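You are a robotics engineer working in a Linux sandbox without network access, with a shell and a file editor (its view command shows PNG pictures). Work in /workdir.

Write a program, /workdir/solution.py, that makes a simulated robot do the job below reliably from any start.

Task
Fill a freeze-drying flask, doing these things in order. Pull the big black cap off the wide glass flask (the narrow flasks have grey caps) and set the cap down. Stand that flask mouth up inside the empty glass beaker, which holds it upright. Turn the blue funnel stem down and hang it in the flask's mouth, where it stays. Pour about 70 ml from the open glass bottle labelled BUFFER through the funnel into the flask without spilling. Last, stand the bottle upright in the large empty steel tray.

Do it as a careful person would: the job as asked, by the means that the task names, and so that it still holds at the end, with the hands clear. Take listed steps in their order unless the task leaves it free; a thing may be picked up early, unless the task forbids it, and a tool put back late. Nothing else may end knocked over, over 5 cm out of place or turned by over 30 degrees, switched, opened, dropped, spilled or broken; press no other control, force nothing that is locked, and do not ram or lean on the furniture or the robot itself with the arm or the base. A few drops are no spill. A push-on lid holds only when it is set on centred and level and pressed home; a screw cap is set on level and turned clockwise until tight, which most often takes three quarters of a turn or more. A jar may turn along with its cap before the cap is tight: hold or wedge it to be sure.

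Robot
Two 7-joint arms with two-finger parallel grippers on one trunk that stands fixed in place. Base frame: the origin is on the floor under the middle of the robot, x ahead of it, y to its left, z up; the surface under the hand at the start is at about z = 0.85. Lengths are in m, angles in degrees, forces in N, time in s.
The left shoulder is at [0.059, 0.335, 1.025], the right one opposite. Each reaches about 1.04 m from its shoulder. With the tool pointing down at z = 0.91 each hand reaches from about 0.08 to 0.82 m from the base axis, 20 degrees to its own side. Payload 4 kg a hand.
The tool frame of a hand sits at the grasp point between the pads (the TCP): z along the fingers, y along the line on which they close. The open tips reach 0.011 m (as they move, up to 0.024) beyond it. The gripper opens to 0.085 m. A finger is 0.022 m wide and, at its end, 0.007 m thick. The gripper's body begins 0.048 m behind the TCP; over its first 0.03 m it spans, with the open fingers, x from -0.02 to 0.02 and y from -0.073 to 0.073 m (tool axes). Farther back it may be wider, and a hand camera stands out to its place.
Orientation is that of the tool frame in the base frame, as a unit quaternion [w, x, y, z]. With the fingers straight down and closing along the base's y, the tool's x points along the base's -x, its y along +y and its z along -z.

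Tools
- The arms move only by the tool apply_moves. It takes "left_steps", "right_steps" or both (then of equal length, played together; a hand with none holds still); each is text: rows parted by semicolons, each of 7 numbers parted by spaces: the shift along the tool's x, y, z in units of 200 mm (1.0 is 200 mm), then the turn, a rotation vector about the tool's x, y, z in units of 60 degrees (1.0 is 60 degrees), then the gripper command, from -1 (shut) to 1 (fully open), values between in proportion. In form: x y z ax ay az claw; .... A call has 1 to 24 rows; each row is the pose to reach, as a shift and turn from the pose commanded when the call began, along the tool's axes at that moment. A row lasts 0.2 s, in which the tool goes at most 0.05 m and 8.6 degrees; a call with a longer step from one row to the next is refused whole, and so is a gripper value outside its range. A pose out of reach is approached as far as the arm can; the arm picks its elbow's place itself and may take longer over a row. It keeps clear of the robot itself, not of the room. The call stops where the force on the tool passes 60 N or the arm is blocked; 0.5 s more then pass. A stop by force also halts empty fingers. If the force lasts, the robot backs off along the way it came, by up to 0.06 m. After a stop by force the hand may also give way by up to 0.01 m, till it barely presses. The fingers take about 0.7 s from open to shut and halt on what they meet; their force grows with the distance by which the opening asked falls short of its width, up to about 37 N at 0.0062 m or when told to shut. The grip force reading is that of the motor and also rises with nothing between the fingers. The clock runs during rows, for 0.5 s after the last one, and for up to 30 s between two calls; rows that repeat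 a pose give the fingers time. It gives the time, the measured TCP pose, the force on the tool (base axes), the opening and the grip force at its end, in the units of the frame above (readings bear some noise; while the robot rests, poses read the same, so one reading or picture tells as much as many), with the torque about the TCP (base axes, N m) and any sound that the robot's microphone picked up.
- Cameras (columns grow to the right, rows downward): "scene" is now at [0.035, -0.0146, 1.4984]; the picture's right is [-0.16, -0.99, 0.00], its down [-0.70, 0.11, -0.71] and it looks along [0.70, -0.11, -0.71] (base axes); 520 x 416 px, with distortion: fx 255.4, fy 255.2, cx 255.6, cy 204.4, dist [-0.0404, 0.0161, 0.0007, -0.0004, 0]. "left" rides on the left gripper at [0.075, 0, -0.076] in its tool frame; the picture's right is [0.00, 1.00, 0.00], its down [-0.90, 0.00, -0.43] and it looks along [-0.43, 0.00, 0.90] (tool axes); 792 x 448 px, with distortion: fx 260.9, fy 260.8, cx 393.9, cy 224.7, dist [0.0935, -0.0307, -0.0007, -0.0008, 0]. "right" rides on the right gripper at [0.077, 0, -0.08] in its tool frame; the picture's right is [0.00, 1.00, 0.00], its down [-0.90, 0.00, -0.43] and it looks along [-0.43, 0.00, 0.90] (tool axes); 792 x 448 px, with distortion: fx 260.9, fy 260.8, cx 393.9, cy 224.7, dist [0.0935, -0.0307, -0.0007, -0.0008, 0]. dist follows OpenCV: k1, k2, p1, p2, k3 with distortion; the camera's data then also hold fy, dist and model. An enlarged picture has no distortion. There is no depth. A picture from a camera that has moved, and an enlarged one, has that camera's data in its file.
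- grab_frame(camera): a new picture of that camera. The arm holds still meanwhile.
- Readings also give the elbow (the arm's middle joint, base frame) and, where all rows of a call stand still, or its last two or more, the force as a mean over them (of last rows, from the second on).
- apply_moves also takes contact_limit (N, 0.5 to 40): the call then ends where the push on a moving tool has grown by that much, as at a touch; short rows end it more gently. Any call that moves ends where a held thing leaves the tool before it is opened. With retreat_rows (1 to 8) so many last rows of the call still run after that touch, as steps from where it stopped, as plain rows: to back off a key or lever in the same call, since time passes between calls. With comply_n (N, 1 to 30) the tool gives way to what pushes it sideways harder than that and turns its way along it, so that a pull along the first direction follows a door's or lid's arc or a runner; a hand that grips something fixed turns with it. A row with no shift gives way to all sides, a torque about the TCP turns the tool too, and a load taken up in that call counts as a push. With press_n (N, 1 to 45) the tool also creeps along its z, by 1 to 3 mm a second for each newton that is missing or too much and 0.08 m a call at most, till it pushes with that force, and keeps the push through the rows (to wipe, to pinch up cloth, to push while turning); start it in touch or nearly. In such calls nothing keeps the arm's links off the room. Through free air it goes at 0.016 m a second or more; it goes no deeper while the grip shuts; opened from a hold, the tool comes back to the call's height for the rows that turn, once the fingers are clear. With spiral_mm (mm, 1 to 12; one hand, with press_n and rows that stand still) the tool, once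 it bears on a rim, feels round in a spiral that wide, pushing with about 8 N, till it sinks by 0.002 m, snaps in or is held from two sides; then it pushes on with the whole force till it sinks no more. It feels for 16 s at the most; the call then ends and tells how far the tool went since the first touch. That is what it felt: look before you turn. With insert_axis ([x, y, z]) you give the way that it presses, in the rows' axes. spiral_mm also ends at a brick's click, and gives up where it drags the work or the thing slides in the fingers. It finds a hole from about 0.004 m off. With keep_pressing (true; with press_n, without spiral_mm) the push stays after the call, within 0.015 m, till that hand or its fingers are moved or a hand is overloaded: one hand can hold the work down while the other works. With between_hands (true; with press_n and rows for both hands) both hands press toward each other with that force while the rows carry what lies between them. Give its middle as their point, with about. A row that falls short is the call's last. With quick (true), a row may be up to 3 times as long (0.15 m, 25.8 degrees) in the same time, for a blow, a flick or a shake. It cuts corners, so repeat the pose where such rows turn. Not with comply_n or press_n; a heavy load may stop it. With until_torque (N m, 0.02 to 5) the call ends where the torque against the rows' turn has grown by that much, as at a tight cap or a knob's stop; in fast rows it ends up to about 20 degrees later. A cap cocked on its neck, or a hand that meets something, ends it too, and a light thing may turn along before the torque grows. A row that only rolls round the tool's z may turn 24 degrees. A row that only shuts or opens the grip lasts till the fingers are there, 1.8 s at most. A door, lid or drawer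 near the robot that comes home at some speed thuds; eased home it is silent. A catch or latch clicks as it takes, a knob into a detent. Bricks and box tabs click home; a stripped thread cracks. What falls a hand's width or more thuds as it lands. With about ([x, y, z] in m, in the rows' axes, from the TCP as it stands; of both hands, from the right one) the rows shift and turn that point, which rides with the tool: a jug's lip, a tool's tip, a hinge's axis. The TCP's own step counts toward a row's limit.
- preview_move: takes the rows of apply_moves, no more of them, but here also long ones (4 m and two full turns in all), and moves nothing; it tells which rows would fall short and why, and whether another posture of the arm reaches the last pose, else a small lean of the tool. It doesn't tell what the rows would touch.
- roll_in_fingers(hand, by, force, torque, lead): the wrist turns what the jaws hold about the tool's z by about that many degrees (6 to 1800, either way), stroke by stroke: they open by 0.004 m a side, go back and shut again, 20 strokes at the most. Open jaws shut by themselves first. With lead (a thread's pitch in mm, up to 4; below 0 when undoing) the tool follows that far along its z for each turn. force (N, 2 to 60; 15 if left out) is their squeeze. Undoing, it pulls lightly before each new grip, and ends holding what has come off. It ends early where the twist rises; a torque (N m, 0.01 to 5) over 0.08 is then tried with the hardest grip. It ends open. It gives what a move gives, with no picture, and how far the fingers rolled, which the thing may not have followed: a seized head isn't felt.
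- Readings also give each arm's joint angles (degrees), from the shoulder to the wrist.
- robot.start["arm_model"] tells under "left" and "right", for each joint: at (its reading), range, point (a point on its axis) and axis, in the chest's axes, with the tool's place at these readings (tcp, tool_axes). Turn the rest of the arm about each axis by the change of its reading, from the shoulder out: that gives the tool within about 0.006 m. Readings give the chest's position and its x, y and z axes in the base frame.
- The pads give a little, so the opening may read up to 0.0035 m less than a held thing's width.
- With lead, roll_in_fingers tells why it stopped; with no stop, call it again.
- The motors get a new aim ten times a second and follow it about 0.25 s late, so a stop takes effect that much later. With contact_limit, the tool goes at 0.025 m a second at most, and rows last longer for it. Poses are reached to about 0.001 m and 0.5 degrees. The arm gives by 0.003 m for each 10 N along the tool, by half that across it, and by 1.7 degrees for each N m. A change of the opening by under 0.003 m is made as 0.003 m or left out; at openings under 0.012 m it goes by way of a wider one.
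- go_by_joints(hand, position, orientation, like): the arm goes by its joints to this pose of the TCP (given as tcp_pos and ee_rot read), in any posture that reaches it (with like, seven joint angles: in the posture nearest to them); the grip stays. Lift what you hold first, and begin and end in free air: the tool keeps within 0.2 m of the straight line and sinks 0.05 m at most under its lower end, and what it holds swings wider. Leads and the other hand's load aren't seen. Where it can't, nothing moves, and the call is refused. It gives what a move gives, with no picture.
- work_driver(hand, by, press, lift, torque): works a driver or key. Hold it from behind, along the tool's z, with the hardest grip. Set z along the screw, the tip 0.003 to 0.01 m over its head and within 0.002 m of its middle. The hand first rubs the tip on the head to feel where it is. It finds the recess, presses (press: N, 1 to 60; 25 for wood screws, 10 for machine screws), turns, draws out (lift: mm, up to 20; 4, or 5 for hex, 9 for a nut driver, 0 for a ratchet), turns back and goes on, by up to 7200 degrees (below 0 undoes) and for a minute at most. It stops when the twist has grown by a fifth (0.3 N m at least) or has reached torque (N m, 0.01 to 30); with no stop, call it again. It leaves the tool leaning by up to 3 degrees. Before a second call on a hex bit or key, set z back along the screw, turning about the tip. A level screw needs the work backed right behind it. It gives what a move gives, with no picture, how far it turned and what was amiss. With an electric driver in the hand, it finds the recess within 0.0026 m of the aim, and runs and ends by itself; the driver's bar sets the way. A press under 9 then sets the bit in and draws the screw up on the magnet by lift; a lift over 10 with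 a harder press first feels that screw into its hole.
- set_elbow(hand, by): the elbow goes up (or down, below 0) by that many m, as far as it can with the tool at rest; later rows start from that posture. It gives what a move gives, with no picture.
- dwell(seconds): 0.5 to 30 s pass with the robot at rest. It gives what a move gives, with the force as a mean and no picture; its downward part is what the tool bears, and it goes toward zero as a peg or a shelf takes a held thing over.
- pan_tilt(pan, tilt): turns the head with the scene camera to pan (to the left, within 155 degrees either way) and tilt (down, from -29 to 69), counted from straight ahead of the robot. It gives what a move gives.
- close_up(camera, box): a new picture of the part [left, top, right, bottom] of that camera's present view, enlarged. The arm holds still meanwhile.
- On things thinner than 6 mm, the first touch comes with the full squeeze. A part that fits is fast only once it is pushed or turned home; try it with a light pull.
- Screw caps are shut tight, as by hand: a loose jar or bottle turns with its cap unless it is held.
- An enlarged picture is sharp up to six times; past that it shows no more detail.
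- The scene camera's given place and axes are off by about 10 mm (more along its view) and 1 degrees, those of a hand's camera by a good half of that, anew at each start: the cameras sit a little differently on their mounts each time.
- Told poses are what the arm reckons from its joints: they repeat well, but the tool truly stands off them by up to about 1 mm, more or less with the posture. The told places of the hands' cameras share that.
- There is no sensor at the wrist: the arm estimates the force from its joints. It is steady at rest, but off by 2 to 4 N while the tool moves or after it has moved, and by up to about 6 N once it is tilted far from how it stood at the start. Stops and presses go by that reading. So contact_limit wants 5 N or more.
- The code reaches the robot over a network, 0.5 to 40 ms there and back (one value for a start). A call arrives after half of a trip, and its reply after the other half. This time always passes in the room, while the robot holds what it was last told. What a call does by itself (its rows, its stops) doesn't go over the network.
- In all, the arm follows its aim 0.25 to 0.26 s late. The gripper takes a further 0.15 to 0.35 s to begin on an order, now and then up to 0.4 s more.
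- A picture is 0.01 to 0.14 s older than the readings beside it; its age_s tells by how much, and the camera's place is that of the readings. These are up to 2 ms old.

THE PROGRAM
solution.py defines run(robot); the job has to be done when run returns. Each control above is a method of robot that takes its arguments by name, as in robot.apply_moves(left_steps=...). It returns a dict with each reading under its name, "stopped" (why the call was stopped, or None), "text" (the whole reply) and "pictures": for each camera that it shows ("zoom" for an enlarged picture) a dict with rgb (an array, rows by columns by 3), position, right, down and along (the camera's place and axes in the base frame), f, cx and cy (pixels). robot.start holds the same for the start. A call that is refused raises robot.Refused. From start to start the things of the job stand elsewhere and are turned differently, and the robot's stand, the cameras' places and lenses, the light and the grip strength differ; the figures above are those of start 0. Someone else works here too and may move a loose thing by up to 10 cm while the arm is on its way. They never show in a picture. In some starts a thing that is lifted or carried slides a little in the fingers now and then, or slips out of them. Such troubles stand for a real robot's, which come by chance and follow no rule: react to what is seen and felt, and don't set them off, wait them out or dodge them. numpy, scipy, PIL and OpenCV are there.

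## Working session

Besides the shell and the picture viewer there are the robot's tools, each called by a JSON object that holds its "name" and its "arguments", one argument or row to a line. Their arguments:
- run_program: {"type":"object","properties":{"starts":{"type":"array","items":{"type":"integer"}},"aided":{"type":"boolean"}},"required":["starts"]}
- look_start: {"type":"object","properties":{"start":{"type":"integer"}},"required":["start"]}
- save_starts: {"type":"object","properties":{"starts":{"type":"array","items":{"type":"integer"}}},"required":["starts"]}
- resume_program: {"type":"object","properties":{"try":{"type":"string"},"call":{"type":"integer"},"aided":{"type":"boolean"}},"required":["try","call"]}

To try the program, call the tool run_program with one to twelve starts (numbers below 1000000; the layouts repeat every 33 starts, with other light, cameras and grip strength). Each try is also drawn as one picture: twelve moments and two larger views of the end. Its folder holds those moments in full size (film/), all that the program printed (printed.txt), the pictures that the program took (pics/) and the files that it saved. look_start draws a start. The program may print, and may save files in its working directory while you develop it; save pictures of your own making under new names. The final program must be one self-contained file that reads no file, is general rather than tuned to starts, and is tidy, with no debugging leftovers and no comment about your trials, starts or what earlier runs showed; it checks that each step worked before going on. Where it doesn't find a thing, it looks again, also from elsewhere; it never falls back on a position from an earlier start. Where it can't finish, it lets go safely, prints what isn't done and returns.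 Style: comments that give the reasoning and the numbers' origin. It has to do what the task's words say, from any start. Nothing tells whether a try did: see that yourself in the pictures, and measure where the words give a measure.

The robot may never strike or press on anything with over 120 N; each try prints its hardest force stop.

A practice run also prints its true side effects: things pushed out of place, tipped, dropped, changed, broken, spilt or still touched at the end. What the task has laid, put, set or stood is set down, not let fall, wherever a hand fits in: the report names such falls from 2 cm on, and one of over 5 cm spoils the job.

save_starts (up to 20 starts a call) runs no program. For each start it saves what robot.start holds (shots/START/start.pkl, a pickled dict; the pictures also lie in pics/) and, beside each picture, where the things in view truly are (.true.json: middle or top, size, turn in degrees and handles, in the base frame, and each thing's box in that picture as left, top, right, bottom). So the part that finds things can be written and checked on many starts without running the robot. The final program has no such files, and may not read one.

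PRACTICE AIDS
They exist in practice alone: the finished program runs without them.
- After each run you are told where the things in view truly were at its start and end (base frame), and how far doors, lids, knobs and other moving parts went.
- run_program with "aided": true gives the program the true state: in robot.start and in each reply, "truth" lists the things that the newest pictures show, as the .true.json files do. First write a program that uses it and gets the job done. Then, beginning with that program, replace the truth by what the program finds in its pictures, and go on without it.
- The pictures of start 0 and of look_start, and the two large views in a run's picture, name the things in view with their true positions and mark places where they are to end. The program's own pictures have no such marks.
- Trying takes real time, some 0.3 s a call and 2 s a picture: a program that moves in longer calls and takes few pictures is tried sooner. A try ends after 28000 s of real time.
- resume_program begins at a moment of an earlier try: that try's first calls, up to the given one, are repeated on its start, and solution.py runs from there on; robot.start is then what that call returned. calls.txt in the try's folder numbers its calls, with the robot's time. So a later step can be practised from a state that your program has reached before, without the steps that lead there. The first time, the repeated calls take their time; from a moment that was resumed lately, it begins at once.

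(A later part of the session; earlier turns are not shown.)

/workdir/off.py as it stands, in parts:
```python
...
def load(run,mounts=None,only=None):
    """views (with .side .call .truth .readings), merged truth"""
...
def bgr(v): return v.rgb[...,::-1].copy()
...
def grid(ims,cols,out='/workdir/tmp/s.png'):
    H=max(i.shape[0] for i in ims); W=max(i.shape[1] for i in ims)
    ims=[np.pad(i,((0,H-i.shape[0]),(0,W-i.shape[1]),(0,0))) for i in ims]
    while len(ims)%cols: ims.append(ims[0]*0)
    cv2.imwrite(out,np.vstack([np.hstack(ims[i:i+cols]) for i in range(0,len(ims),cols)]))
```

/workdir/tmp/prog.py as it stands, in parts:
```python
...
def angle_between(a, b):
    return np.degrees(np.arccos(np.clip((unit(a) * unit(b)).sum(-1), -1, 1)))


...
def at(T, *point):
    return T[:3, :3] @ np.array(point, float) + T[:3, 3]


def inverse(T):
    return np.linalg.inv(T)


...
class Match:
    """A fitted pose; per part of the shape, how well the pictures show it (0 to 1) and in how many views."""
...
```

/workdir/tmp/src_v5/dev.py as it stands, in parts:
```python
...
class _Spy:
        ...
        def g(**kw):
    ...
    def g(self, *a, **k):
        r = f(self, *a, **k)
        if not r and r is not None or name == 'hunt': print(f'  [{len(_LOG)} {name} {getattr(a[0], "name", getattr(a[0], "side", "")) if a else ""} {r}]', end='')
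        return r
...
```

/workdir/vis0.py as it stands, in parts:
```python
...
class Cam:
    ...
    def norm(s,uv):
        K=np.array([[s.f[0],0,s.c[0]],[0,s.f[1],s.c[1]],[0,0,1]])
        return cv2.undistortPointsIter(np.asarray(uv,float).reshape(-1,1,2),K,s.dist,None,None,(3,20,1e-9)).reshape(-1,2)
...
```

{"name": "run_program", "arguments": {
  "starts": [1343,1344,1345,1346,1347,1348,1349,1350,1351,1352,2005,2008],
  "aided": false
}}

```text
start 1343: the program ran to its end; ended at 535 s after 247 calls; force stops 0; side effects: none; picture: runs/026_start1343/film.png
truly, at the start (base frame, m): wide glass flask middle [0.81, 0.02, 0.885], turned -116.0 degrees; lab beaker middle [0.428, -0.016, 0.897], turned 129.0 degrees; funnel middle [0.454, 0.396, 0.912], turned 134.0 degrees; lab bottle middle [0.814, -0.363, 0.918], turned 111.0 degrees; steel instrument tray top [0.434, -0.233, 0.851], turned 55.0 degrees; steel instrument tray middle [0.434, -0.233, 0.861], turned 55.0 degrees
truly, at the end (base frame, m): wide glass flask middle [0.426, -0.014, 0.914], turned 95.0 degrees; lab beaker middle [0.427, -0.016, 0.897], turned 129.0 degrees; funnel middle [0.43, -0.007, 0.965], turned 60.0 degrees; lab bottle middle [0.434, -0.233, 0.919], turned -143.0 degrees; steel instrument tray top [0.434, -0.233, 0.851], turned 55.0 degrees
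truly, parts that move: valve knob turns from 0 (shut) to 180 (open) degrees: -0 at the start, -0 to -0 on the way, -0 at the end; front carton flap turns from 0 (shut) to 180 (open) degrees: 104 at the start, 104 to 104 on the way, 104 at the end; back carton flap turns from 0 (shut) to 180 (open) degrees: 104 at the start, 104 to 104 on the way, 104 at the end; valve knob turns from 0 (shut) to 180 (open) degrees: -0 at the start, -0 to -0 on the way, -0 at the end; valve knob turns from 0 (shut) to 180 (open) degrees: 0 at the start, 0 to 0 on the way, 0 at the end; freeze dryer door turns from 0 (shut) to 115 (open) degrees: 0 at the start, 0 to 0 on the way, 0 at the end; freeze dryer power switch turns from 11 (shut) to -11 (open) degrees: 11 at the start, 11 to 11 on the way, 11 at the end; cool key slides from 0 (shut) to 2 (open) mm: -0 at the start, -0 to -0 on the way, -0 at the end
205:33 208:56 211:64 214:67 217:69 Done; the flask holds about 69 ml.
real 835 cpu 56 calls 245 refused 2

start 1344: the program ran to its end; ended at 584 s after 271 calls; force stops 0; side effects: none; picture: runs/026_start1344/film.png
truly, at the start (base frame, m): wide glass flask middle [0.71, 0.02, 0.885], turned -116.0 degrees; lab beaker middle [0.407, -0.001, 0.897], turned -14.0 degrees; funnel middle [0.315, 0.199, 0.912], turned -62.0 degrees; lab bottle middle [0.523, -0.342, 0.918], turned -101.0 degrees; steel instrument tray top [0.343, -0.417, 0.851], turned 62.0 degrees; long-port rubber valve middle [0.663, 0.124, 0.869], turned -170.0 degrees; steel instrument tray middle [0.343, -0.417, 0.861], turned 62.0 degrees; valve knob middle [0.684, 0.082, 0.869], turned to -0.0 degrees (shut 0.0, open 180.0); white tabbed stopper middle [0.668, 0.231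, 0.865], turned 115.0 degrees; white tabbed stopper middle [0.663, 0.252, 0.862], turned -10.0 degrees; cap middle [0.58, -0.42, 0.863], turned -90.0 degrees; white tabbed stopper middle [0.656, 0.278, 0.863], turned 53.0 degrees; white tabbed stopper middle [0.688, 0.235, 0.863], turned 72.0 degrees; white tabbed stopper middle [0.676, 0.27, 0.863], turned -11.0 degrees; white tabbed stopper middle [0.684, 0.255, 0.863], turned -8.0 degrees; small zip bag middle [0.691, 0.249, 0.86]
truly, at the end (base frame, m): wide glass flask middle [0.406, -0.001, 0.914], turned 95.0 degrees; lab beaker middle [0.405, 0.0, 0.897], turned -14.0 degrees; funnel middle [0.406, 0.008, 0.966], turned 84.0 degrees; lab bottle middle [0.342, -0.417, 0.919], turned -118.0 degrees; steel instrument tray middle [0.343, -0.417, 0.861], turned 62.0 degrees; freeze dryer door middle [0.686, -0.602, 1.03], turned to 0.0 degrees (shut 0.0, open 115.0)
truly, parts that move: valve knob turns from 0 (shut) to 180 (open) degrees: -0 at the start, -0 to -0 on the way, -0 at the end; freeze dryer door turns from 0 (shut) to 115 (open) degrees: 0 at the start, 0 to 0 on the way, 0 at the end; front carton flap turns from 0 (shut) to 180 (open) degrees: 104 at the start, 104 to 104 on the way, 104 at the end; back carton flap turns from 0 (shut) to 180 (open) degrees: 104 at the start, 104 to 104 on the way, 104 at the end; valve knob turns from 0 (shut) to 180 (open) degrees: -0 at the start, -0 to -0 on the way, -0 at the end; valve knob turns from 0 (shut) to 180 (open) degrees: 0 at the start, 0 to 0 on the way, 0 at the end; cool key slides from 0 (shut) to 2 (open) mm: -0 at the start, -0 to -0 on the way, -0 at the end; freeze dryer power switch turns from 11 (shut) to -11 (open) degrees: 11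 at the start, 11 to 11 on the way, 11 at the end
Trouble: the bottle is not where it was @131.
  [141 hunt bottle None]Trouble: the right hand got no good hold of the bottle @173.
228:24 231:44 234:58 237:64 240:65 243:73 Done; the flask holds about 73 ml.
real 862 cpu 69 calls 269 refused 2

start 1345: the program ran to its end; ended at 497 s after 237 calls; force stops 0; side effects: none; picture: runs/026_start1345/film.png
truly, at the start (base frame, m): wide glass flask middle [0.76, 0.07, 0.885], turned -116.0 degrees; lab beaker middle [0.366, 0.102, 0.897], turned 62.0 degrees; funnel middle [0.39, 0.346, 0.912], turned -134.0 degrees; lab bottle middle [0.381, -0.055, 0.918], turned -109.0 degrees; steel instrument tray top [0.403, -0.297, 0.851], turned -44.0 degrees; steel instrument tray middle [0.403, -0.297, 0.861], turned -44.0 degrees; long-port rubber valve middle [0.713, 0.174, 0.869], turned -170.0 degrees; white tabbed stopper middle [0.713, 0.302, 0.862], turned -10.0 degrees; white tabbed stopper middle [0.718, 0.281, 0.865], turned 115.0 degrees; white tabbed stopper middle [0.706, 0.327, 0.863], turned 53.0 degrees; white tabbed stopper middle [0.726, 0.32, 0.863], turned -11.0 degrees; white tabbed stopper middle [0.738, 0.285, 0.863], turned 72.0 degrees; white tabbed stopper middle [0.734, 0.304, 0.863], turned -8.0 degrees; valve knob middle [0.734, 0.132, 0.869], turned to -0.0 degrees (shut 0.0, open 180.0); small zip bag middle [0.741, 0.299, 0.86]; white tabbed stopper middle [0.734, 0.337, 0.863], turned 75.0 degrees
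truly, at the end (base frame, m): wide glass flask middle [0.365, 0.105, 0.914], turned 109.0 degrees; lab beaker middle [0.365, 0.103, 0.897], turned 62.0 degrees; funnel middle [0.371, 0.11, 0.965], turned 44.0 degrees; lab bottle middle [0.405, -0.297, 0.919], turned -125.0 degrees; steel instrument tray top [0.403, -0.297, 0.851], turned -44.0 degrees
truly, parts that move: valve knob turns from 0 (shut) to 180 (open) degrees: -0 at the start, -0 to -0 on the way, -0 at the end; front carton flap turns from 0 (shut) to 180 (open) degrees: 104 at the start, 104 to 104 on the way, 104 at the end; back carton flap turns from 0 (shut) to 180 (open) degrees: 104 at the start, 104 to 104 on the way, 104 at the end; freeze dryer door turns from 0 (shut) to 115 (open) degrees: 0 at the start, 0 to 0 on the way, 0 at the end; valve knob turns from 0 (shut) to 180 (open) degrees: -0 at the start, -0 to -0 on the way, -0 at the end; valve knob turns from 0 (shut) to 180 (open) degrees: 0 at the start, 0 to 0 on the way, 0 at the end
200:34 203:60 206:69 Done; the flask holds about 69 ml.
real 796 cpu 55 calls 234 refused 3

start 1346: the program ran to its end; ended at 510 s after 239 calls; force stops 0; side effects: none; picture: runs/026_start1346/film.png
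truly, at the start (base frame, m): wide glass flask middle [0.81, 0.07, 0.885], turned -116.0 degrees; lab beaker middle [0.432, 0.059, 0.897], turned -59.0 degrees; funnel middle [0.547, 0.278, 0.912], turned -156.0 degrees; lab bottle middle [0.571, -0.088, 0.918], turned -173.0 degrees; steel instrument tray top [0.511, -0.38, 0.851], turned 87.0 degrees; long-port rubber valve middle [0.763, 0.174, 0.869], turned -170.0 degrees; steel instrument tray middle [0.511, -0.38, 0.861], turned 87.0 degrees
truly, at the end (base frame, m): wide glass flask middle [0.434, 0.057, 0.914], turned 95.0 degrees; lab beaker middle [0.433, 0.059, 0.897], turned -58.0 degrees; funnel middle [0.439, 0.064, 0.965], turned 50.0 degrees; lab bottle middle [0.508, -0.379, 0.919], turned 167.0 degrees
truly, parts that move: valve knob turns from 0 (shut) to 180 (open) degrees: -0 at the start, -0 to -0 on the way, -0 at the end; front carton flap turns from 0 (shut) to 180 (open) degrees: 104 at the start, 104 to 104 on the way, 104 at the end; back carton flap turns from 0 (shut) to 180 (open) degrees: 104 at the start, 104 to 104 on the way, 104 at the end; freeze dryer door turns from 0 (shut) to 115 (open) degrees: 0 at the start, 0 to 0 on the way, 0 at the end; valve knob turns from 0 (shut) to 180 (open) degrees: 0 at the start, 0 to 0 on the way, 0 at the end; valve knob turns from 0 (shut) to 180 (open) degrees: -0 at the start, -0 to -0 on the way, -0 at the end; freeze dryer power switch turns from 11 (shut) to -11 (open) degrees: 11 at the start, 11 to 11 on the way, 11 at the end; cool key slides from 0 (shut) to 2 (open) mm: -0 at the start, -0 to -0 on the way, -0 at the end
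201:27 204:54 207:64 210:65 213:69 Done; the flask holds about 69 ml.
real 839 cpu 54 calls 237 refused 2

start 1347: the program ran to its end; ended at 523 s after 250 calls; force stops 0; side effects: none; picture: runs/026_start1347/film.png
truly, at the start (base frame, m): wide glass flask middle [0.71, 0.12, 0.885], turned -116.0 degrees; lab beaker middle [0.477, 0.096, 0.897], turned 131.0 degrees; funnel middle [0.341, 0.41, 0.912], turned -19.0 degrees; lab bottle middle [0.471, -0.372, 0.918], turned 42.0 degrees; steel instrument tray top [0.416, -0.119, 0.851], turned -45.0 degrees; steel instrument tray middle [0.416, -0.119, 0.861], turned -45.0 degrees; cap middle [0.58, -0.32, 0.863], turned -90.0 degrees; long-port rubber valve middle [0.663, 0.224, 0.869], turned -170.0 degrees; white tabbed stopper middle [0.668, 0.331, 0.865], turned 115.0 degrees; white tabbed stopper middle [0.663, 0.352, 0.862], turned -10.0 degrees; white tabbed stopper middle [0.656, 0.377, 0.863], turned 53.0 degrees; valve knob middle [0.684, 0.182, 0.869], turned to -0.0 degrees (shut 0.0, open 180.0); white tabbed stopper middle [0.676, 0.37, 0.863], turned -11.0 degrees; white tabbed stopper middle [0.688, 0.335, 0.863], turned 72.0 degrees; white tabbed stopper middle [0.684, 0.354, 0.863], turned -8.0 degrees
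truly, at the end (base frame, m): wide glass flask middle [0.475, 0.096, 0.914], turned 96.0 degrees; lab beaker middle [0.477, 0.095, 0.897], turned 132.0 degrees; funnel middle [0.479, 0.104, 0.966], turned 61.0 degrees; lab bottle middle [0.418, -0.12, 0.919], turned 87.0 degrees; steel instrument tray top [0.416, -0.119, 0.851], turned -45.0 degrees; freeze dryer door middle [0.686, -0.502, 1.03], turned to 0.0 degrees (shut 0.0, open 115.0); cool key middle [0.695, -0.683, 1.062], slid to -0.0 (shut 0.0, open 0.002)
truly, parts that move: valve knob turns from 0 (shut) to 180 (open) degrees: -0 at the start, -0 to -0 on the way, -0 at the end; freeze dryer door turns from 0 (shut) to 115 (open) degrees: 0 at the start, 0 to 0 on the way, 0 at the end; cool key slides from 0 (shut) to 2 (open) mm: -0 at the start, -0 to -0 on the way, -0 at the end; front carton flap turns from 0 (shut) to 180 (open) degrees: 104 at the start, 104 to 104 on the way, 104 at the end; valve knob turns from 0 (shut) to 180 (open) degrees: -0 at the start, -0 to -0 on the way, -0 at the end; valve knob turns from 0 (shut) to 180 (open) degrees: 0 at the start, 0 to 0 on the way, 0 at the end; freeze dryer power switch turns from 11 (shut) to -11 (open) degrees: 11 at the start, 11 to 11 on the way, 11 at the end; vent valve turns from 0 (shut) to 90 (open) degrees: 0 at the start, 0 to 0 on the way, 0 at the end
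Trouble: the funnel is not where it was @104.
  [114 hunt funnel None]213:34 216:56 219:63 222:65 225:68 Done; the flask holds about 68 ml.
real 838 cpu 56 calls 248 refused 2

start 1348: the program ran to its end; ended at 568 s after 260 calls; force stops 0; side effects: none; picture: runs/026_start1348/film.png
truly, at the start (base frame, m): wide glass flask middle [0.76, 0.07, 0.885], turned -116.0 degrees; lab beaker middle [0.379, -0.037, 0.897], turned -50.0 degrees; funnel middle [0.391, 0.252, 0.912], turned -146.0 degrees; lab bottle middle [0.518, -0.272, 0.918], turned 145.0 degrees; steel instrument tray top [0.368, -0.317, 0.851], turned -80.0 degrees; steel instrument tray middle [0.368, -0.317, 0.861], turned -80.0 degrees; cap middle [0.63, -0.37, 0.863], turned -90.0 degrees
truly, at the end (base frame, m): wide glass flask middle [0.382, -0.035, 0.914], turned 78.0 degrees; lab beaker middle [0.38, -0.035, 0.897], turned -50.0 degrees; funnel middle [0.385, -0.027, 0.966], turned 69.0 degrees; lab bottle middle [0.37, -0.317, 0.919], turned 161.0 degrees; steel instrument tray top [0.368, -0.317, 0.851], turned -80.0 degrees; steel instrument tray middle [0.368, -0.317, 0.861], turned -80.0 degrees
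truly, parts that move: valve knob turns from 0 (shut) to 180 (open) degrees: -0 at the start, -0 to -0 on the way, -0 at the end; front carton flap turns from 0 (shut) to 180 (open) degrees: 104 at the start, 104 to 104 on the way, 104 at the end; back carton flap turns from 0 (shut) to 180 (open) degrees: 104 at the start, 104 to 104 on the way, 104 at the end; freeze dryer door turns from 0 (shut) to 115 (open) degrees: 0 at the start, 0 to 0 on the way, 0 at the end; valve knob turns from 0 (shut) to 180 (open) degrees: -0 at the start, -0 to -0 on the way, -0 at the end; valve knob turns from 0 (shut) to 180 (open) degrees: 0 at the start, 0 to 0 on the way, 0 at the end; cool key slides from 0 (shut) to 2 (open) mm: -0 at the start, -0 to -0 on the way, -0 at the end; freeze dryer power switch turns from 11 (shut) to -11 (open) degrees: 11 at the start, 11 to 11 on the way, 11 at the end
Trouble: the bottle is not where it was @136.
  [145 hunt bottle None]216:24 219:50 222:60 225:63 228:69 Done; the flask holds about 69 ml.
real 874 cpu 64 calls 256 refused 4

start 1349: the program ran to its end; ended at 499 s after 242 calls; force stops 0; side effects: none; picture: runs/026_start1349/film.png
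truly, at the start (base frame, m): wide glass flask middle [0.76, 0.07, 0.885], turned -116.0 degrees; lab beaker middle [0.427, 0.055, 0.897], turned -153.0 degrees; funnel middle [0.416, 0.406, 0.912], turned -70.0 degrees; lab bottle middle [0.524, -0.133, 0.918], turned -158.0 degrees; steel instrument tray top [0.462, -0.292, 0.851], turned -15.0 degrees; steel instrument tray middle [0.462, -0.292, 0.861], turned -15.0 degrees; cap middle [0.63, -0.37, 0.863], turned -90.0 degrees
truly, at the end (base frame, m): wide glass flask middle [0.426, 0.058, 0.914], turned 95.0 degrees; lab beaker middle [0.428, 0.058, 0.897], turned -154.0 degrees; funnel middle [0.434, 0.061, 0.965], turned 25.0 degrees; lab bottle middle [0.462, -0.291, 0.919], turned -166.0 degrees; steel instrument tray top [0.462, -0.292, 0.851], turned -15.0 degrees
truly, parts that move: valve knob turns from 0 (shut) to 180 (open) degrees: -0 at the start, -0 to -0 on the way, -0 at the end; front carton flap turns from 0 (shut) to 180 (open) degrees: 104 at the start, 104 to 104 on the way, 104 at the end; back carton flap turns from 0 (shut) to 180 (open) degrees: 104 at the start, 104 to 104 on the way, 104 at the end; freeze dryer door turns from 0 (shut) to 115 (open) degrees: 0 at the start, 0 to 0 on the way, 0 at the end; valve knob turns from 0 (shut) to 180 (open) degrees: -0 at the start, -0 to -0 on the way, -0 at the end; valve knob turns from 0 (shut) to 180 (open) degrees: 0 at the start, 0 to 0 on the way, 0 at the end
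200:24 203:43 206:66 209:65 212:70 Done; the flask holds about 70 ml.
real 777 cpu 54 calls 236 refused 6

start 1350: the program ran to its end; ended at 526 s after 249 calls; force stops 0; side effects: none; picture: runs/026_start1350/film.png
truly, at the start (base frame, m): wide glass flask middle [0.76, 0.02, 0.885], turned -116.0 degrees; lab beaker middle [0.524, 0.146, 0.897], turned 33.0 degrees; funnel middle [0.357, 0.096, 0.912], turned 177.0 degrees; lab bottle middle [0.532, -0.437, 0.918], turned -54.0 degrees; steel instrument tray top [0.442, -0.26, 0.851], turned -14.0 degrees; steel instrument tray middle [0.442, -0.26, 0.861], turned -14.0 degrees; long-port rubber valve middle [0.713, 0.124, 0.869], turned -170.0 degrees; white tabbed stopper middle [0.718, 0.231, 0.865], turned 115.0 degrees; white tabbed stopper middle [0.713, 0.252, 0.862], turned -10.0 degrees; white tabbed stopper middle [0.706, 0.277, 0.863], turned 53.0 degrees; valve knob middle [0.734, 0.082, 0.869], turned to -0.0 degrees (shut 0.0, open 180.0); white tabbed stopper middle [0.726, 0.27, 0.863], turned -11.0 degrees; white tabbed stopper middle [0.738, 0.235, 0.863], turned 72.0 degrees; white tabbed stopper middle [0.734, 0.254, 0.863], turned -8.0 degrees; small zip bag middle [0.741, 0.249, 0.86]; white tabbed stopper middle [0.734, 0.287, 0.863], turned 75.0 degrees
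truly, at the end (base frame, m): wide glass flask middle [0.523, 0.15, 0.914], turned 96.0 degrees; lab beaker middle [0.523, 0.148, 0.897], turned 34.0 degrees; funnel middle [0.529, 0.155, 0.965], turned 45.0 degrees; lab bottle middle [0.441, -0.259, 0.919], turned -10.0 degrees; steel instrument tray top [0.442, -0.26, 0.851], turned -14.0 degrees
truly, parts that move: valve knob turns from 0 (shut) to 180 (open) degrees: -0 at the start, -0 to -0 on the way, -0 at the end; valve knob turns from 0 (shut) to 180 (open) degrees: -0 at the start, -0 to -0 on the way, -0 at the end; valve knob turns from 0 (shut) to 180 (open) degrees: 0 at the start, 0 to 0 on the way, 0 at the end; front carton flap turns from 0 (shut) to 180 (open) degrees: 104 at the start, 104 to 104 on the way, 104 at the end; first manifold knob turns from 0 (shut) to 180 (open) degrees: 0 at the start, 0 to 0 on the way, 0 at the end; freeze dryer door turns from 0 (shut) to 115 (open) degrees: 0 at the start, 0 to 0 on the way, 0 at the end; cool key slides from 0 (shut) to 2 (open) mm: -0 at the start, -0 to -0 on the way, -0 at the end; freeze dryer power switch turns from 11 (shut) to -11 (open) degrees: 11 at the start, 11 to 11 on the way, 11 at the end
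200:24 203:40 206:56 209:63 212:66 215:70 Done; the flask holds about 70 ml.
real 851 cpu 65 calls 238 refused 11

start 1351: the program ran to its end; ended at 528 s after 249 calls; force stops 0; side effects: none; picture: runs/026_start1351/film.png
truly, at the start (base frame, m): wide glass flask middle [0.76, 0.12, 0.885], turned -116.0 degrees; lab beaker middle [0.431, 0.073, 0.897], turned 54.0 degrees; funnel middle [0.454, 0.288, 0.912], turned -149.0 degrees; lab bottle middle [0.585, -0.235, 0.918], turned 64.0 degrees; steel instrument tray top [0.396, -0.121, 0.851], turned -66.0 degrees; steel instrument tray middle [0.396, -0.121, 0.861], turned -66.0 degrees; cap middle [0.63, -0.32, 0.863], turned -90.0 degrees
truly, at the end (base frame, m): wide glass flask middle [0.432, 0.077, 0.914], turned 96.0 degrees; lab beaker middle [0.431, 0.075, 0.897], turned 55.0 degrees; funnel middle [0.438, 0.083, 0.965], turned 50.0 degrees; lab bottle middle [0.396, -0.12, 0.919], turned 90.0 degrees; steel instrument tray top [0.396, -0.121, 0.851], turned -66.0 degrees
truly, parts that move: valve knob turns from 0 (shut) to 180 (open) degrees: -0 at the start, -0 to -0 on the way, -0 at the end; front carton flap turns from 0 (shut) to 180 (open) degrees: 104 at the start, 104 to 104 on the way, 104 at the end; back carton flap turns from 0 (shut) to 180 (open) degrees: 104 at the start, 104 to 104 on the way, 104 at the end; freeze dryer door turns from 0 (shut) to 115 (open) degrees: 0 at the start, 0 to 0 on the way, 0 at the end; valve knob turns from 0 (shut) to 180 (open) degrees: -0 at the start, -0 to -0 on the way, -0 at the end; valve knob turns from 0 (shut) to 180 (open) degrees: 0 at the start, 0 to 0 on the way, 0 at the end; cool key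 slides from 0 (shut) to 2 (open) mm: -0 at the start, -0 to -0 on the way, -0 at the end; freeze dryer power switch turns from 11 (shut) to -11 (open) degrees: 11 at the start, 11 to 11 on the way, 11 at the end
201:26 204:42 207:58 210:64 213:65 216:67 219:71 Done; the flask holds about 71 ml.
real 841 cpu 53 calls 245 refused 4

start 1352: the program ran to its end; ended at 526 s after 246 calls; force stops 0; side effects: none; picture: runs/026_start1352/film.png
truly, at the start (base frame, m): wide glass flask middle [0.71, 0.12, 0.885], turned -116.0 degrees; lab beaker middle [0.403, 0.056, 0.897], turned -30.0 degrees; funnel middle [0.353, 0.202, 0.912], turned -151.0 degrees; lab bottle middle [0.524, -0.228, 0.918], turned -179.0 degrees; steel instrument tray top [0.366, -0.131, 0.851], turned -88.0 degrees; steel instrument tray middle [0.366, -0.131, 0.861], turned -88.0 degrees; cap middle [0.58, -0.32, 0.863], turned -90.0 degrees; freeze dryer door middle [0.686, -0.502, 1.03], turned to 0.0 degrees (shut 0.0, open 115.0)
truly, at the end (base frame, m): wide glass flask middle [0.403, 0.055, 0.914], turned 94.0 degrees; lab beaker middle [0.402, 0.055, 0.897], turned -30.0 degrees; funnel middle [0.411, 0.057, 0.965], turned 16.0 degrees; lab bottle middle [0.366, -0.133, 0.919], turned -149.0 degrees; steel instrument tray top [0.366, -0.131, 0.851], turned -88.0 degrees; freeze dryer door middle [0.686, -0.502, 1.03], turned to 0.0 degrees (shut 0.0, open 115.0); cool key middle [0.695, -0.683, 1.062], slid to -0.0 (shut 0.0, open 0.002)
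truly, parts that move: freeze dryer door turns from 0 (shut) to 115 (open) degrees: 0 at the start, 0 to 0 on the way, 0 at the end; cool key slides from 0 (shut) to 2 (open) mm: -0 at the start, -0 to -0 on the way, -0 at the end; valve knob turns from 0 (shut) to 180 (open) degrees: -0 at the start, -0 to -0 on the way, -0 at the end; front carton flap turns from 0 (shut) to 180 (open) degrees: 104 at the start, 104 to 104 on the way, 104 at the end; back carton flap turns from 0 (shut) to 180 (open) degrees: 104 at the start, 104 to 104 on the way, 104 at the end; valve knob turns from 0 (shut) to 180 (open) degrees: -0 at the start, -0 to -0 on the way, -0 at the end; valve knob turns from 0 (shut) to 180 (open) degrees: 0 at the start, 0 to 0 on the way, 0 at the end; freeze dryer power switch turns from 11 (shut) to -11 (open) degrees: 11 at the start, 11 to 11 on the way, 11 at the end
199:32 202:53 205:63 208:70 Done; the flask holds about 70 ml.
real 809 cpu 55 calls 240 refused 6

start 2005: the program ran to its end; ended at 511 s after 247 calls; force stops 0; side effects: none; picture: runs/026_start2005/film.png
truly, at the start (base frame, m): wide glass flask middle [0.76, 0.07, 0.885], turned -116.0 degrees; lab beaker middle [0.366, 0.102, 0.897], turned 62.0 degrees; funnel middle [0.39, 0.346, 0.912], turned -134.0 degrees; lab bottle middle [0.381, -0.055, 0.918], turned -109.0 degrees; steel instrument tray top [0.403, -0.297, 0.851], turned -44.0 degrees; steel instrument tray middle [0.403, -0.297, 0.861], turned -44.0 degrees; cap middle [0.63, -0.37, 0.863], turned -90.0 degrees
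truly, at the end (base frame, m): wide glass flask middle [0.365, 0.105, 0.914], turned 107.0 degrees; lab beaker middle [0.365, 0.103, 0.897], turned 63.0 degrees; funnel middle [0.372, 0.111, 0.966], turned 47.0 degrees; lab bottle middle [0.402, -0.298, 0.919], turned -125.0 degrees; steel instrument tray top [0.403, -0.297, 0.851], turned -44.0 degrees
truly, parts that move: valve knob turns from 0 (shut) to 180 (open) degrees: -0 at the start, -0 to -0 on the way, -0 at the end; front carton flap turns from 0 (shut) to 180 (open) degrees: 104 at the start, 104 to 104 on the way, 104 at the end; back carton flap turns from 0 (shut) to 180 (open) degrees: 104 at the start, 104 to 104 on the way, 104 at the end; freeze dryer door turns from 0 (shut) to 115 (open) degrees: 0 at the start, 0 to 0 on the way, 0 at the end; valve knob turns from 0 (shut) to 180 (open) degrees: -0 at the start, -0 to -0 on the way, -0 at the end; valve knob turns from 0 (shut) to 180 (open) degrees: 0 at the start, 0 to 0 on the way, 0 at the end; first manifold knob turns from 0 (shut) to 180 (open) degrees: 0 at the start, 0 to 0 on the way, 0 at the end
203:33 206:47 209:61 212:66 215:71 Done; the flask holds about 71 ml.
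real 873 cpu 62 calls 241 refused 6

start 2008: the program ran to its end; ended at 1303 s after 497 calls; force stops 0; side effects: wide flask/cap on the floor; wide flask/cap was dropped, not set down; picture: runs/026_start2008/film.png
truly, at the start (base frame, m): wide glass flask middle [0.76, 0.07, 0.885], turned -116.0 degrees; lab beaker middle [0.379, -0.037, 0.897], turned -49.0 degrees; funnel middle [0.391, 0.252, 0.912], turned -146.0 degrees; lab bottle middle [0.518, -0.272, 0.918], turned 145.0 degrees; steel instrument tray top [0.368, -0.317, 0.851], turned -80.0 degrees; steel instrument tray middle [0.368, -0.317, 0.861], turned -80.0 degrees; cap middle [0.63, -0.37, 0.863], turned -90.0 degrees
truly, at the end (base frame, m): wide glass flask middle [0.381, -0.035, 0.914], turned 79.0 degrees; lab beaker middle [0.38, -0.035, 0.897], turned -50.0 degrees; funnel middle [0.379, -0.027, 0.966], turned 101.0 degrees; lab bottle middle [0.367, -0.317, 0.919], turned 165.0 degrees; steel instrument tray top [0.368, -0.317, 0.851], turned -80.0 degrees; steel instrument tray middle [0.368, -0.317, 0.861], turned -80.0 degrees
truly, parts that move: valve knob turns from 0 (shut) to 180 (open) degrees: -0 at the start, -0 to -0 on the way, -0 at the end; freeze dryer door turns from 0 (shut) to 115 (open) degrees: 0 at the start, 0 to 0 on the way, 0 at the end; valve knob turns from 0 (shut) to 180 (open) degrees: -0 at the start, -0 to -0 on the way, -0 at the end; valve knob turns from 0 (shut) to 180 (open) degrees: 0 at the start, 0 to 0 on the way, 0 at the end; cool key slides from 0 (shut) to 2 (open) mm: -0 at the start, -0 to -0 on the way, -0 at the end; vacuum key slides from 0 (shut) to 2 (open) mm: -0 at the start, -0 to -0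 on the way, -0 at the end; freeze dryer power switch turns from 11 (shut) to -11 (open) degrees: 11 at the start, 11 to 11 on the way, 11 at the end; vent valve turns from 0 (shut) to 90 (open) degrees: 0 at the start, 0 to 0 on the way, 0 at the end
  STOPPED 57 apply_moves stopped in row 3 (right hand): the held thing left the tool; the commanded pose is now the measured one
  heard 57 thud
  heard 58 thud
Trouble: the black cap slipped out of the right hand @58.
  heard 59 thud, thud
Trouble: the black cap was not found @89.
Trouble: the black cap was not found @120.
Trouble: the black cap was not found @152.
Trouble: the black cap was not found @184.
Trouble: the black cap was not found @217.
Trouble: the black cap was not found @253.
Trouble: the black cap was not found @285.
Trouble: the black cap was not found @319.
Trouble: the funnel is not where it was @357.
  [366 hunt funnel None]464:39 467:61 470:68 Not done: setting the cap down
real 1433 cpu 291 calls 496 refused 1
```

```bash
cd /workdir; python show.py 026_start2008 53 60 | cut -c1-150; python - <<'EOF'
from off import *
ims=[]
for run,calls in (('026_start2008',None),('026_start1348',None),('024_start1325',None),('026_start1349',None)):
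    L=pickle.load(open(f'runs/{run}/log.pkl','rb')); c=[i for i,e in enumerate(L,1) if 'pop' in str(e['reply'].get('heard'))][0]; c=[i for i,e in enumerate(L,1) if i>c and e['call']=='grab_frame'][0]
    v=load(run,None,[c])[0][0]; im=bgr(v)[60:330,260:530]; im=(255*(im/255)**.55).astype(np.uint8); ims.append(cv2.resize(im,(400,400),interpolation=cv2.INTER_CUBIC))
a=[cv2.resize(cv2.imread(f)[:,:],(400,320)) for f in sorted(glob.glob('runs/026_start2008/film/*'))[2:6]]
grid(ims+a,4)
EOF
```

```text
53 apply r t132 [ 0.481 -0.019  1.206] g0.0605 F [ 2 -3 -3]  
54 apply r t134 [ 0.481 -0.019  1.206] g0.0353 F [ 2 -3 -4]  
55 apply r t137 [ 0.48  -0.043  1.234] g0.0353 F [ 1 -1 -3]  pop
   f28 FLASK fit<<genexp<best_of [56] s [0.57 0.5 ] c [1.  0.1] d [-0.5  1.   4. ] 5.0° err 
   f29 FLASK fit<<genexp<best_of [56] s [0.57 0.48] c [1.  0.2] d [-0.6  1.7  3.1] 2.9° err 
   f30 FLASK fit<<genexp<best_of [56] s [0.59 0.48] c [1.  0.2] d [-0.6  2.4  2.1] 10.7° err 
57 apply r t138 [ 0.48  -0.076  1.27 ] g0.0245 F [ 1 -2 -2] stopped in row 3 (right hand): the held  thud
58 dwell r t140 [ 0.48  -0.076  1.27 ] g0.0000 F [ 1 -2 -2]  thud
59 go_by l t144 [0.3  0.56 1.22] g0.0581 F [ 1 -1 -1]  thud, thud
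60 apply r t146 [ 0.48  -0.076  1.27 ] g0.0852 F [ 1 -2 -3]  
```

View /workdir/tmp/s.png

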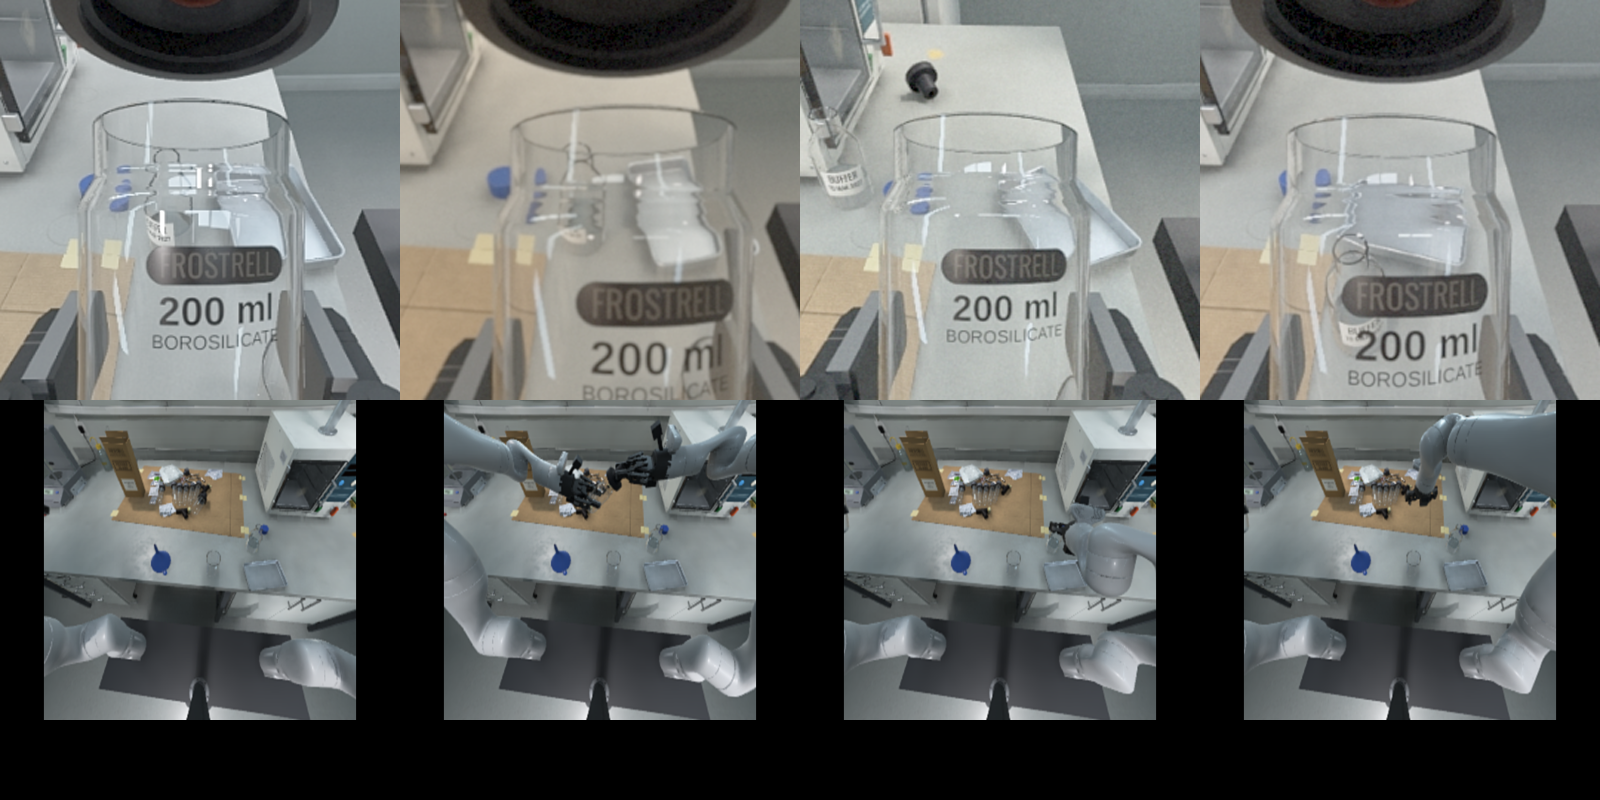

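```bash
cd /workdir; cat > t_slide.py <<'EOF'
from off import *
n=0
for f in sorted(glob.glob('runs/01[89]_*/log.pkl')+glob.glob('runs/02[01456789]*/log.pkl')+glob.glob('runs/03*/log.pkl')):
    L=pickle.load(open(f,'rb')); F=L[0].get('fits',[]); g={}; out=[]; n+=1
    for x in F:
        if 'best_of' in x['by']: g.setdefault((x['n'],x['name']),[]).append(x)
    for (c,name),xs in g.items():
        b=max(xs,key=lambda x:Match(None,x['scores'],x['cover']).merit); T0=xs[1]['T0']
        r=[e['reply'] for e in L[:c] if 'left_tcp_pos' in e['reply']][-1]
        tcp=min((np.array(r[s+'_tcp_pos']) for s in('left','right') if r[s+'_finger_gap']<.072),key=lambda p:np.linalg.norm(p-T0[:3,3]),default=None)
        if tcp is None: continue
        d=at(b['T']@inverse(T0),*tcp)-tcp; a=angle_between(b['T'][:3,2],T0[:3,2])
        if (np.linalg.norm(d)>.007 or a>9) and b['scores'][0]>.4: out.append(f"{name[:6]}@{c} z{tcp[2]:.2f} d{(d*1000).round().astype(int)} {a:.0f}°")
    for i,e in enumerate(L,1):
        if 'left the tool' in str(e['reply'].get('stopped')):
            s='left' if 'left hand' in e['reply']['stopped'] else 'right'; p=[x['reply'] for x in L[:i-1] if 'left_tcp_pos' in x['reply']][-1]
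            out.append(f"DROP@{i} {s[0]} gap{p[s+'_finger_gap']:.3f} z{e['reply'][s+'_tcp_pos'][2]:.2f}")
    if out: print(f[5:-8],'; '.join(out))
print(n)
EOF
python t_slide.py
```

```text
018_start11 DROP@113 l gap0.018 z1.17
019_start18 DROP@129 r gap0.007 z1.17
019_start20 FLASK@73 z1.14 d[ 0 12 27] 19°; FUNNEL@150 z1.14 d[ 4 -4  7] 4°
019_start21 CAPPED@40 z0.92 d[ 1  0 -9] 5°
019_start22 CAPPED@41 z0.92 d[ 0  0 -8] 6°; DROP@110 l gap0.018 z1.06
019_start23 BOTTLE@154 z0.93 d[  5  -3 -27] 1°; BOTTLE@168 z0.93 d[  5  -2 -27] 1°; BOTTLE@182 z0.93 d[  5  -2 -27] 1°; BOTTLE@196 z0.93 d[  5  -1 -27] 1°; BOTTLE@218 z1.08 d[  1   4 -27] 2°; BOTTLE@221 z1.08 d[ 7  6 -8] 10°; BOTTLE@296 z1.11 d[ 1 -7  1] 11°; BOTTLE@312 z1.11 d[-1 15 -5] 7°; BOTTLE@361 z1.11 d[-4 10 -5] 9°; BOTTLE@375 z1.11 d[ 5 10 -5] 10°; BOTTLE@378 z0.98 d[ -5 -10  30] 5°
019_start24 FLASK@56 z1.14 d[ -1 -24  20] 12°
019_start25 CAPPED@40 z0.92 d[ 0  0 -9] 5°
020_start100 FUNNEL@131 z0.98 d[  7  -4 -30] 5°; FUNNEL@169 z1.14 d[-2 -3  7] 4°
020_start101 FLASK@85 z1.15 d[-1  0 -3] 9°
020_start102 CAPPED@40 z0.92 d[ 0  1 -9] 7°
020_start103 DROP@155 r gap0.069 z1.09
020_start104 CAPPED@40 z0.92 d[  1  -1 -10] 6°
020_start129 BOTTLE@163 z1.09 d[ -1   0 -13] 7°
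020_start131 FLASK@77 z1.14 d[  1   5 -13] 7°; DROP@61 r gap0.035 z0.93; DROP@163 r gap0.068 z1.06
021_start204 DROP@172 r gap0.069 z1.03
021_start205 FLASK@85 z1.15 d[ 0  0 -8] 0°
021_start206 BOTTLE@217 z1.09 d[ 0 -1 -7] 2°
021_start207 CAPPED@41 z0.92 d[ 0  0 -8] 5°
021_start210 FUNNEL@127 z1.13 d[  0   1 -10] 1°
021_start211 CAPPED@43 z1.06 d[-2  0 -7] 4°
021_start214 DROP@61 r gap0.035 z0.98
024_start1320 CAPPED@40 z0.92 d[-1  1 -8] 5°
024_start1321 BOTTLE@152 z0.94 d[  0   1 -20] 1°
024_start1324 FUNNEL@108 z0.98 d[ 1  3 -8] 2°
024_start1325 BOTTLE@315 z1.10 d[ 1 -2 -8] 2°; DROP@55 r gap0.035 z1.23
024_start1326 DROP@115 l gap0.018 z1.15
024_start1327 FLASK@85 z1.15 d[ -3  -1 -10] 1°
024_start1328 DROP@60 r gap0.035 z1.01; DROP@79 r gap0.069 z0.90
024_start1330 FUNNEL@123 z0.98 d[ -2   0 -11] 1°
025_start1325 FLASK@86 z1.15 d[  0   0 -11] 2°; BOTTLE@159 z0.94 d[  1   0 -33] 0°; BOTTLE@173 z0.94 d[  4  -3 -24] 0°
025_start1332 DROP@158 r gap0.068 z1.05
025_start1335 BOTTLE@231 z1.09 d[ 0 -1 -9] 5°
025_start1340 CAPPED@50 z1.14 d[ 0  4 14] 9°
025_start1342 BOTTLE@177 z0.94 d[  2   2 -25] 1°; BOTTLE@191 z0.94 d[  7   8 -33] 2°; DROP@61 r gap0.035 z0.98
026_start1343 CAPPED@41 z0.92 d[ 0  0 -7] 3°
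026_start1344 FLASK@85 z1.15 d[ -1   0 -11] 4°; FUNNEL@116 z1.17 d[ 0  1 -7] 3°; FUNNEL@147 z1.14 d[-5 -4  7] 4°; BOTTLE@169 z0.94 d[  3   4 -32] 2°
026_start1348 CAPPED@40 z0.92 d[ 1 -1 -8] 6°
026_start2008 FUNNEL@375 z0.98 d[-1  1 -9] 1°; DROP@57 r gap0.035 z1.27
83
```

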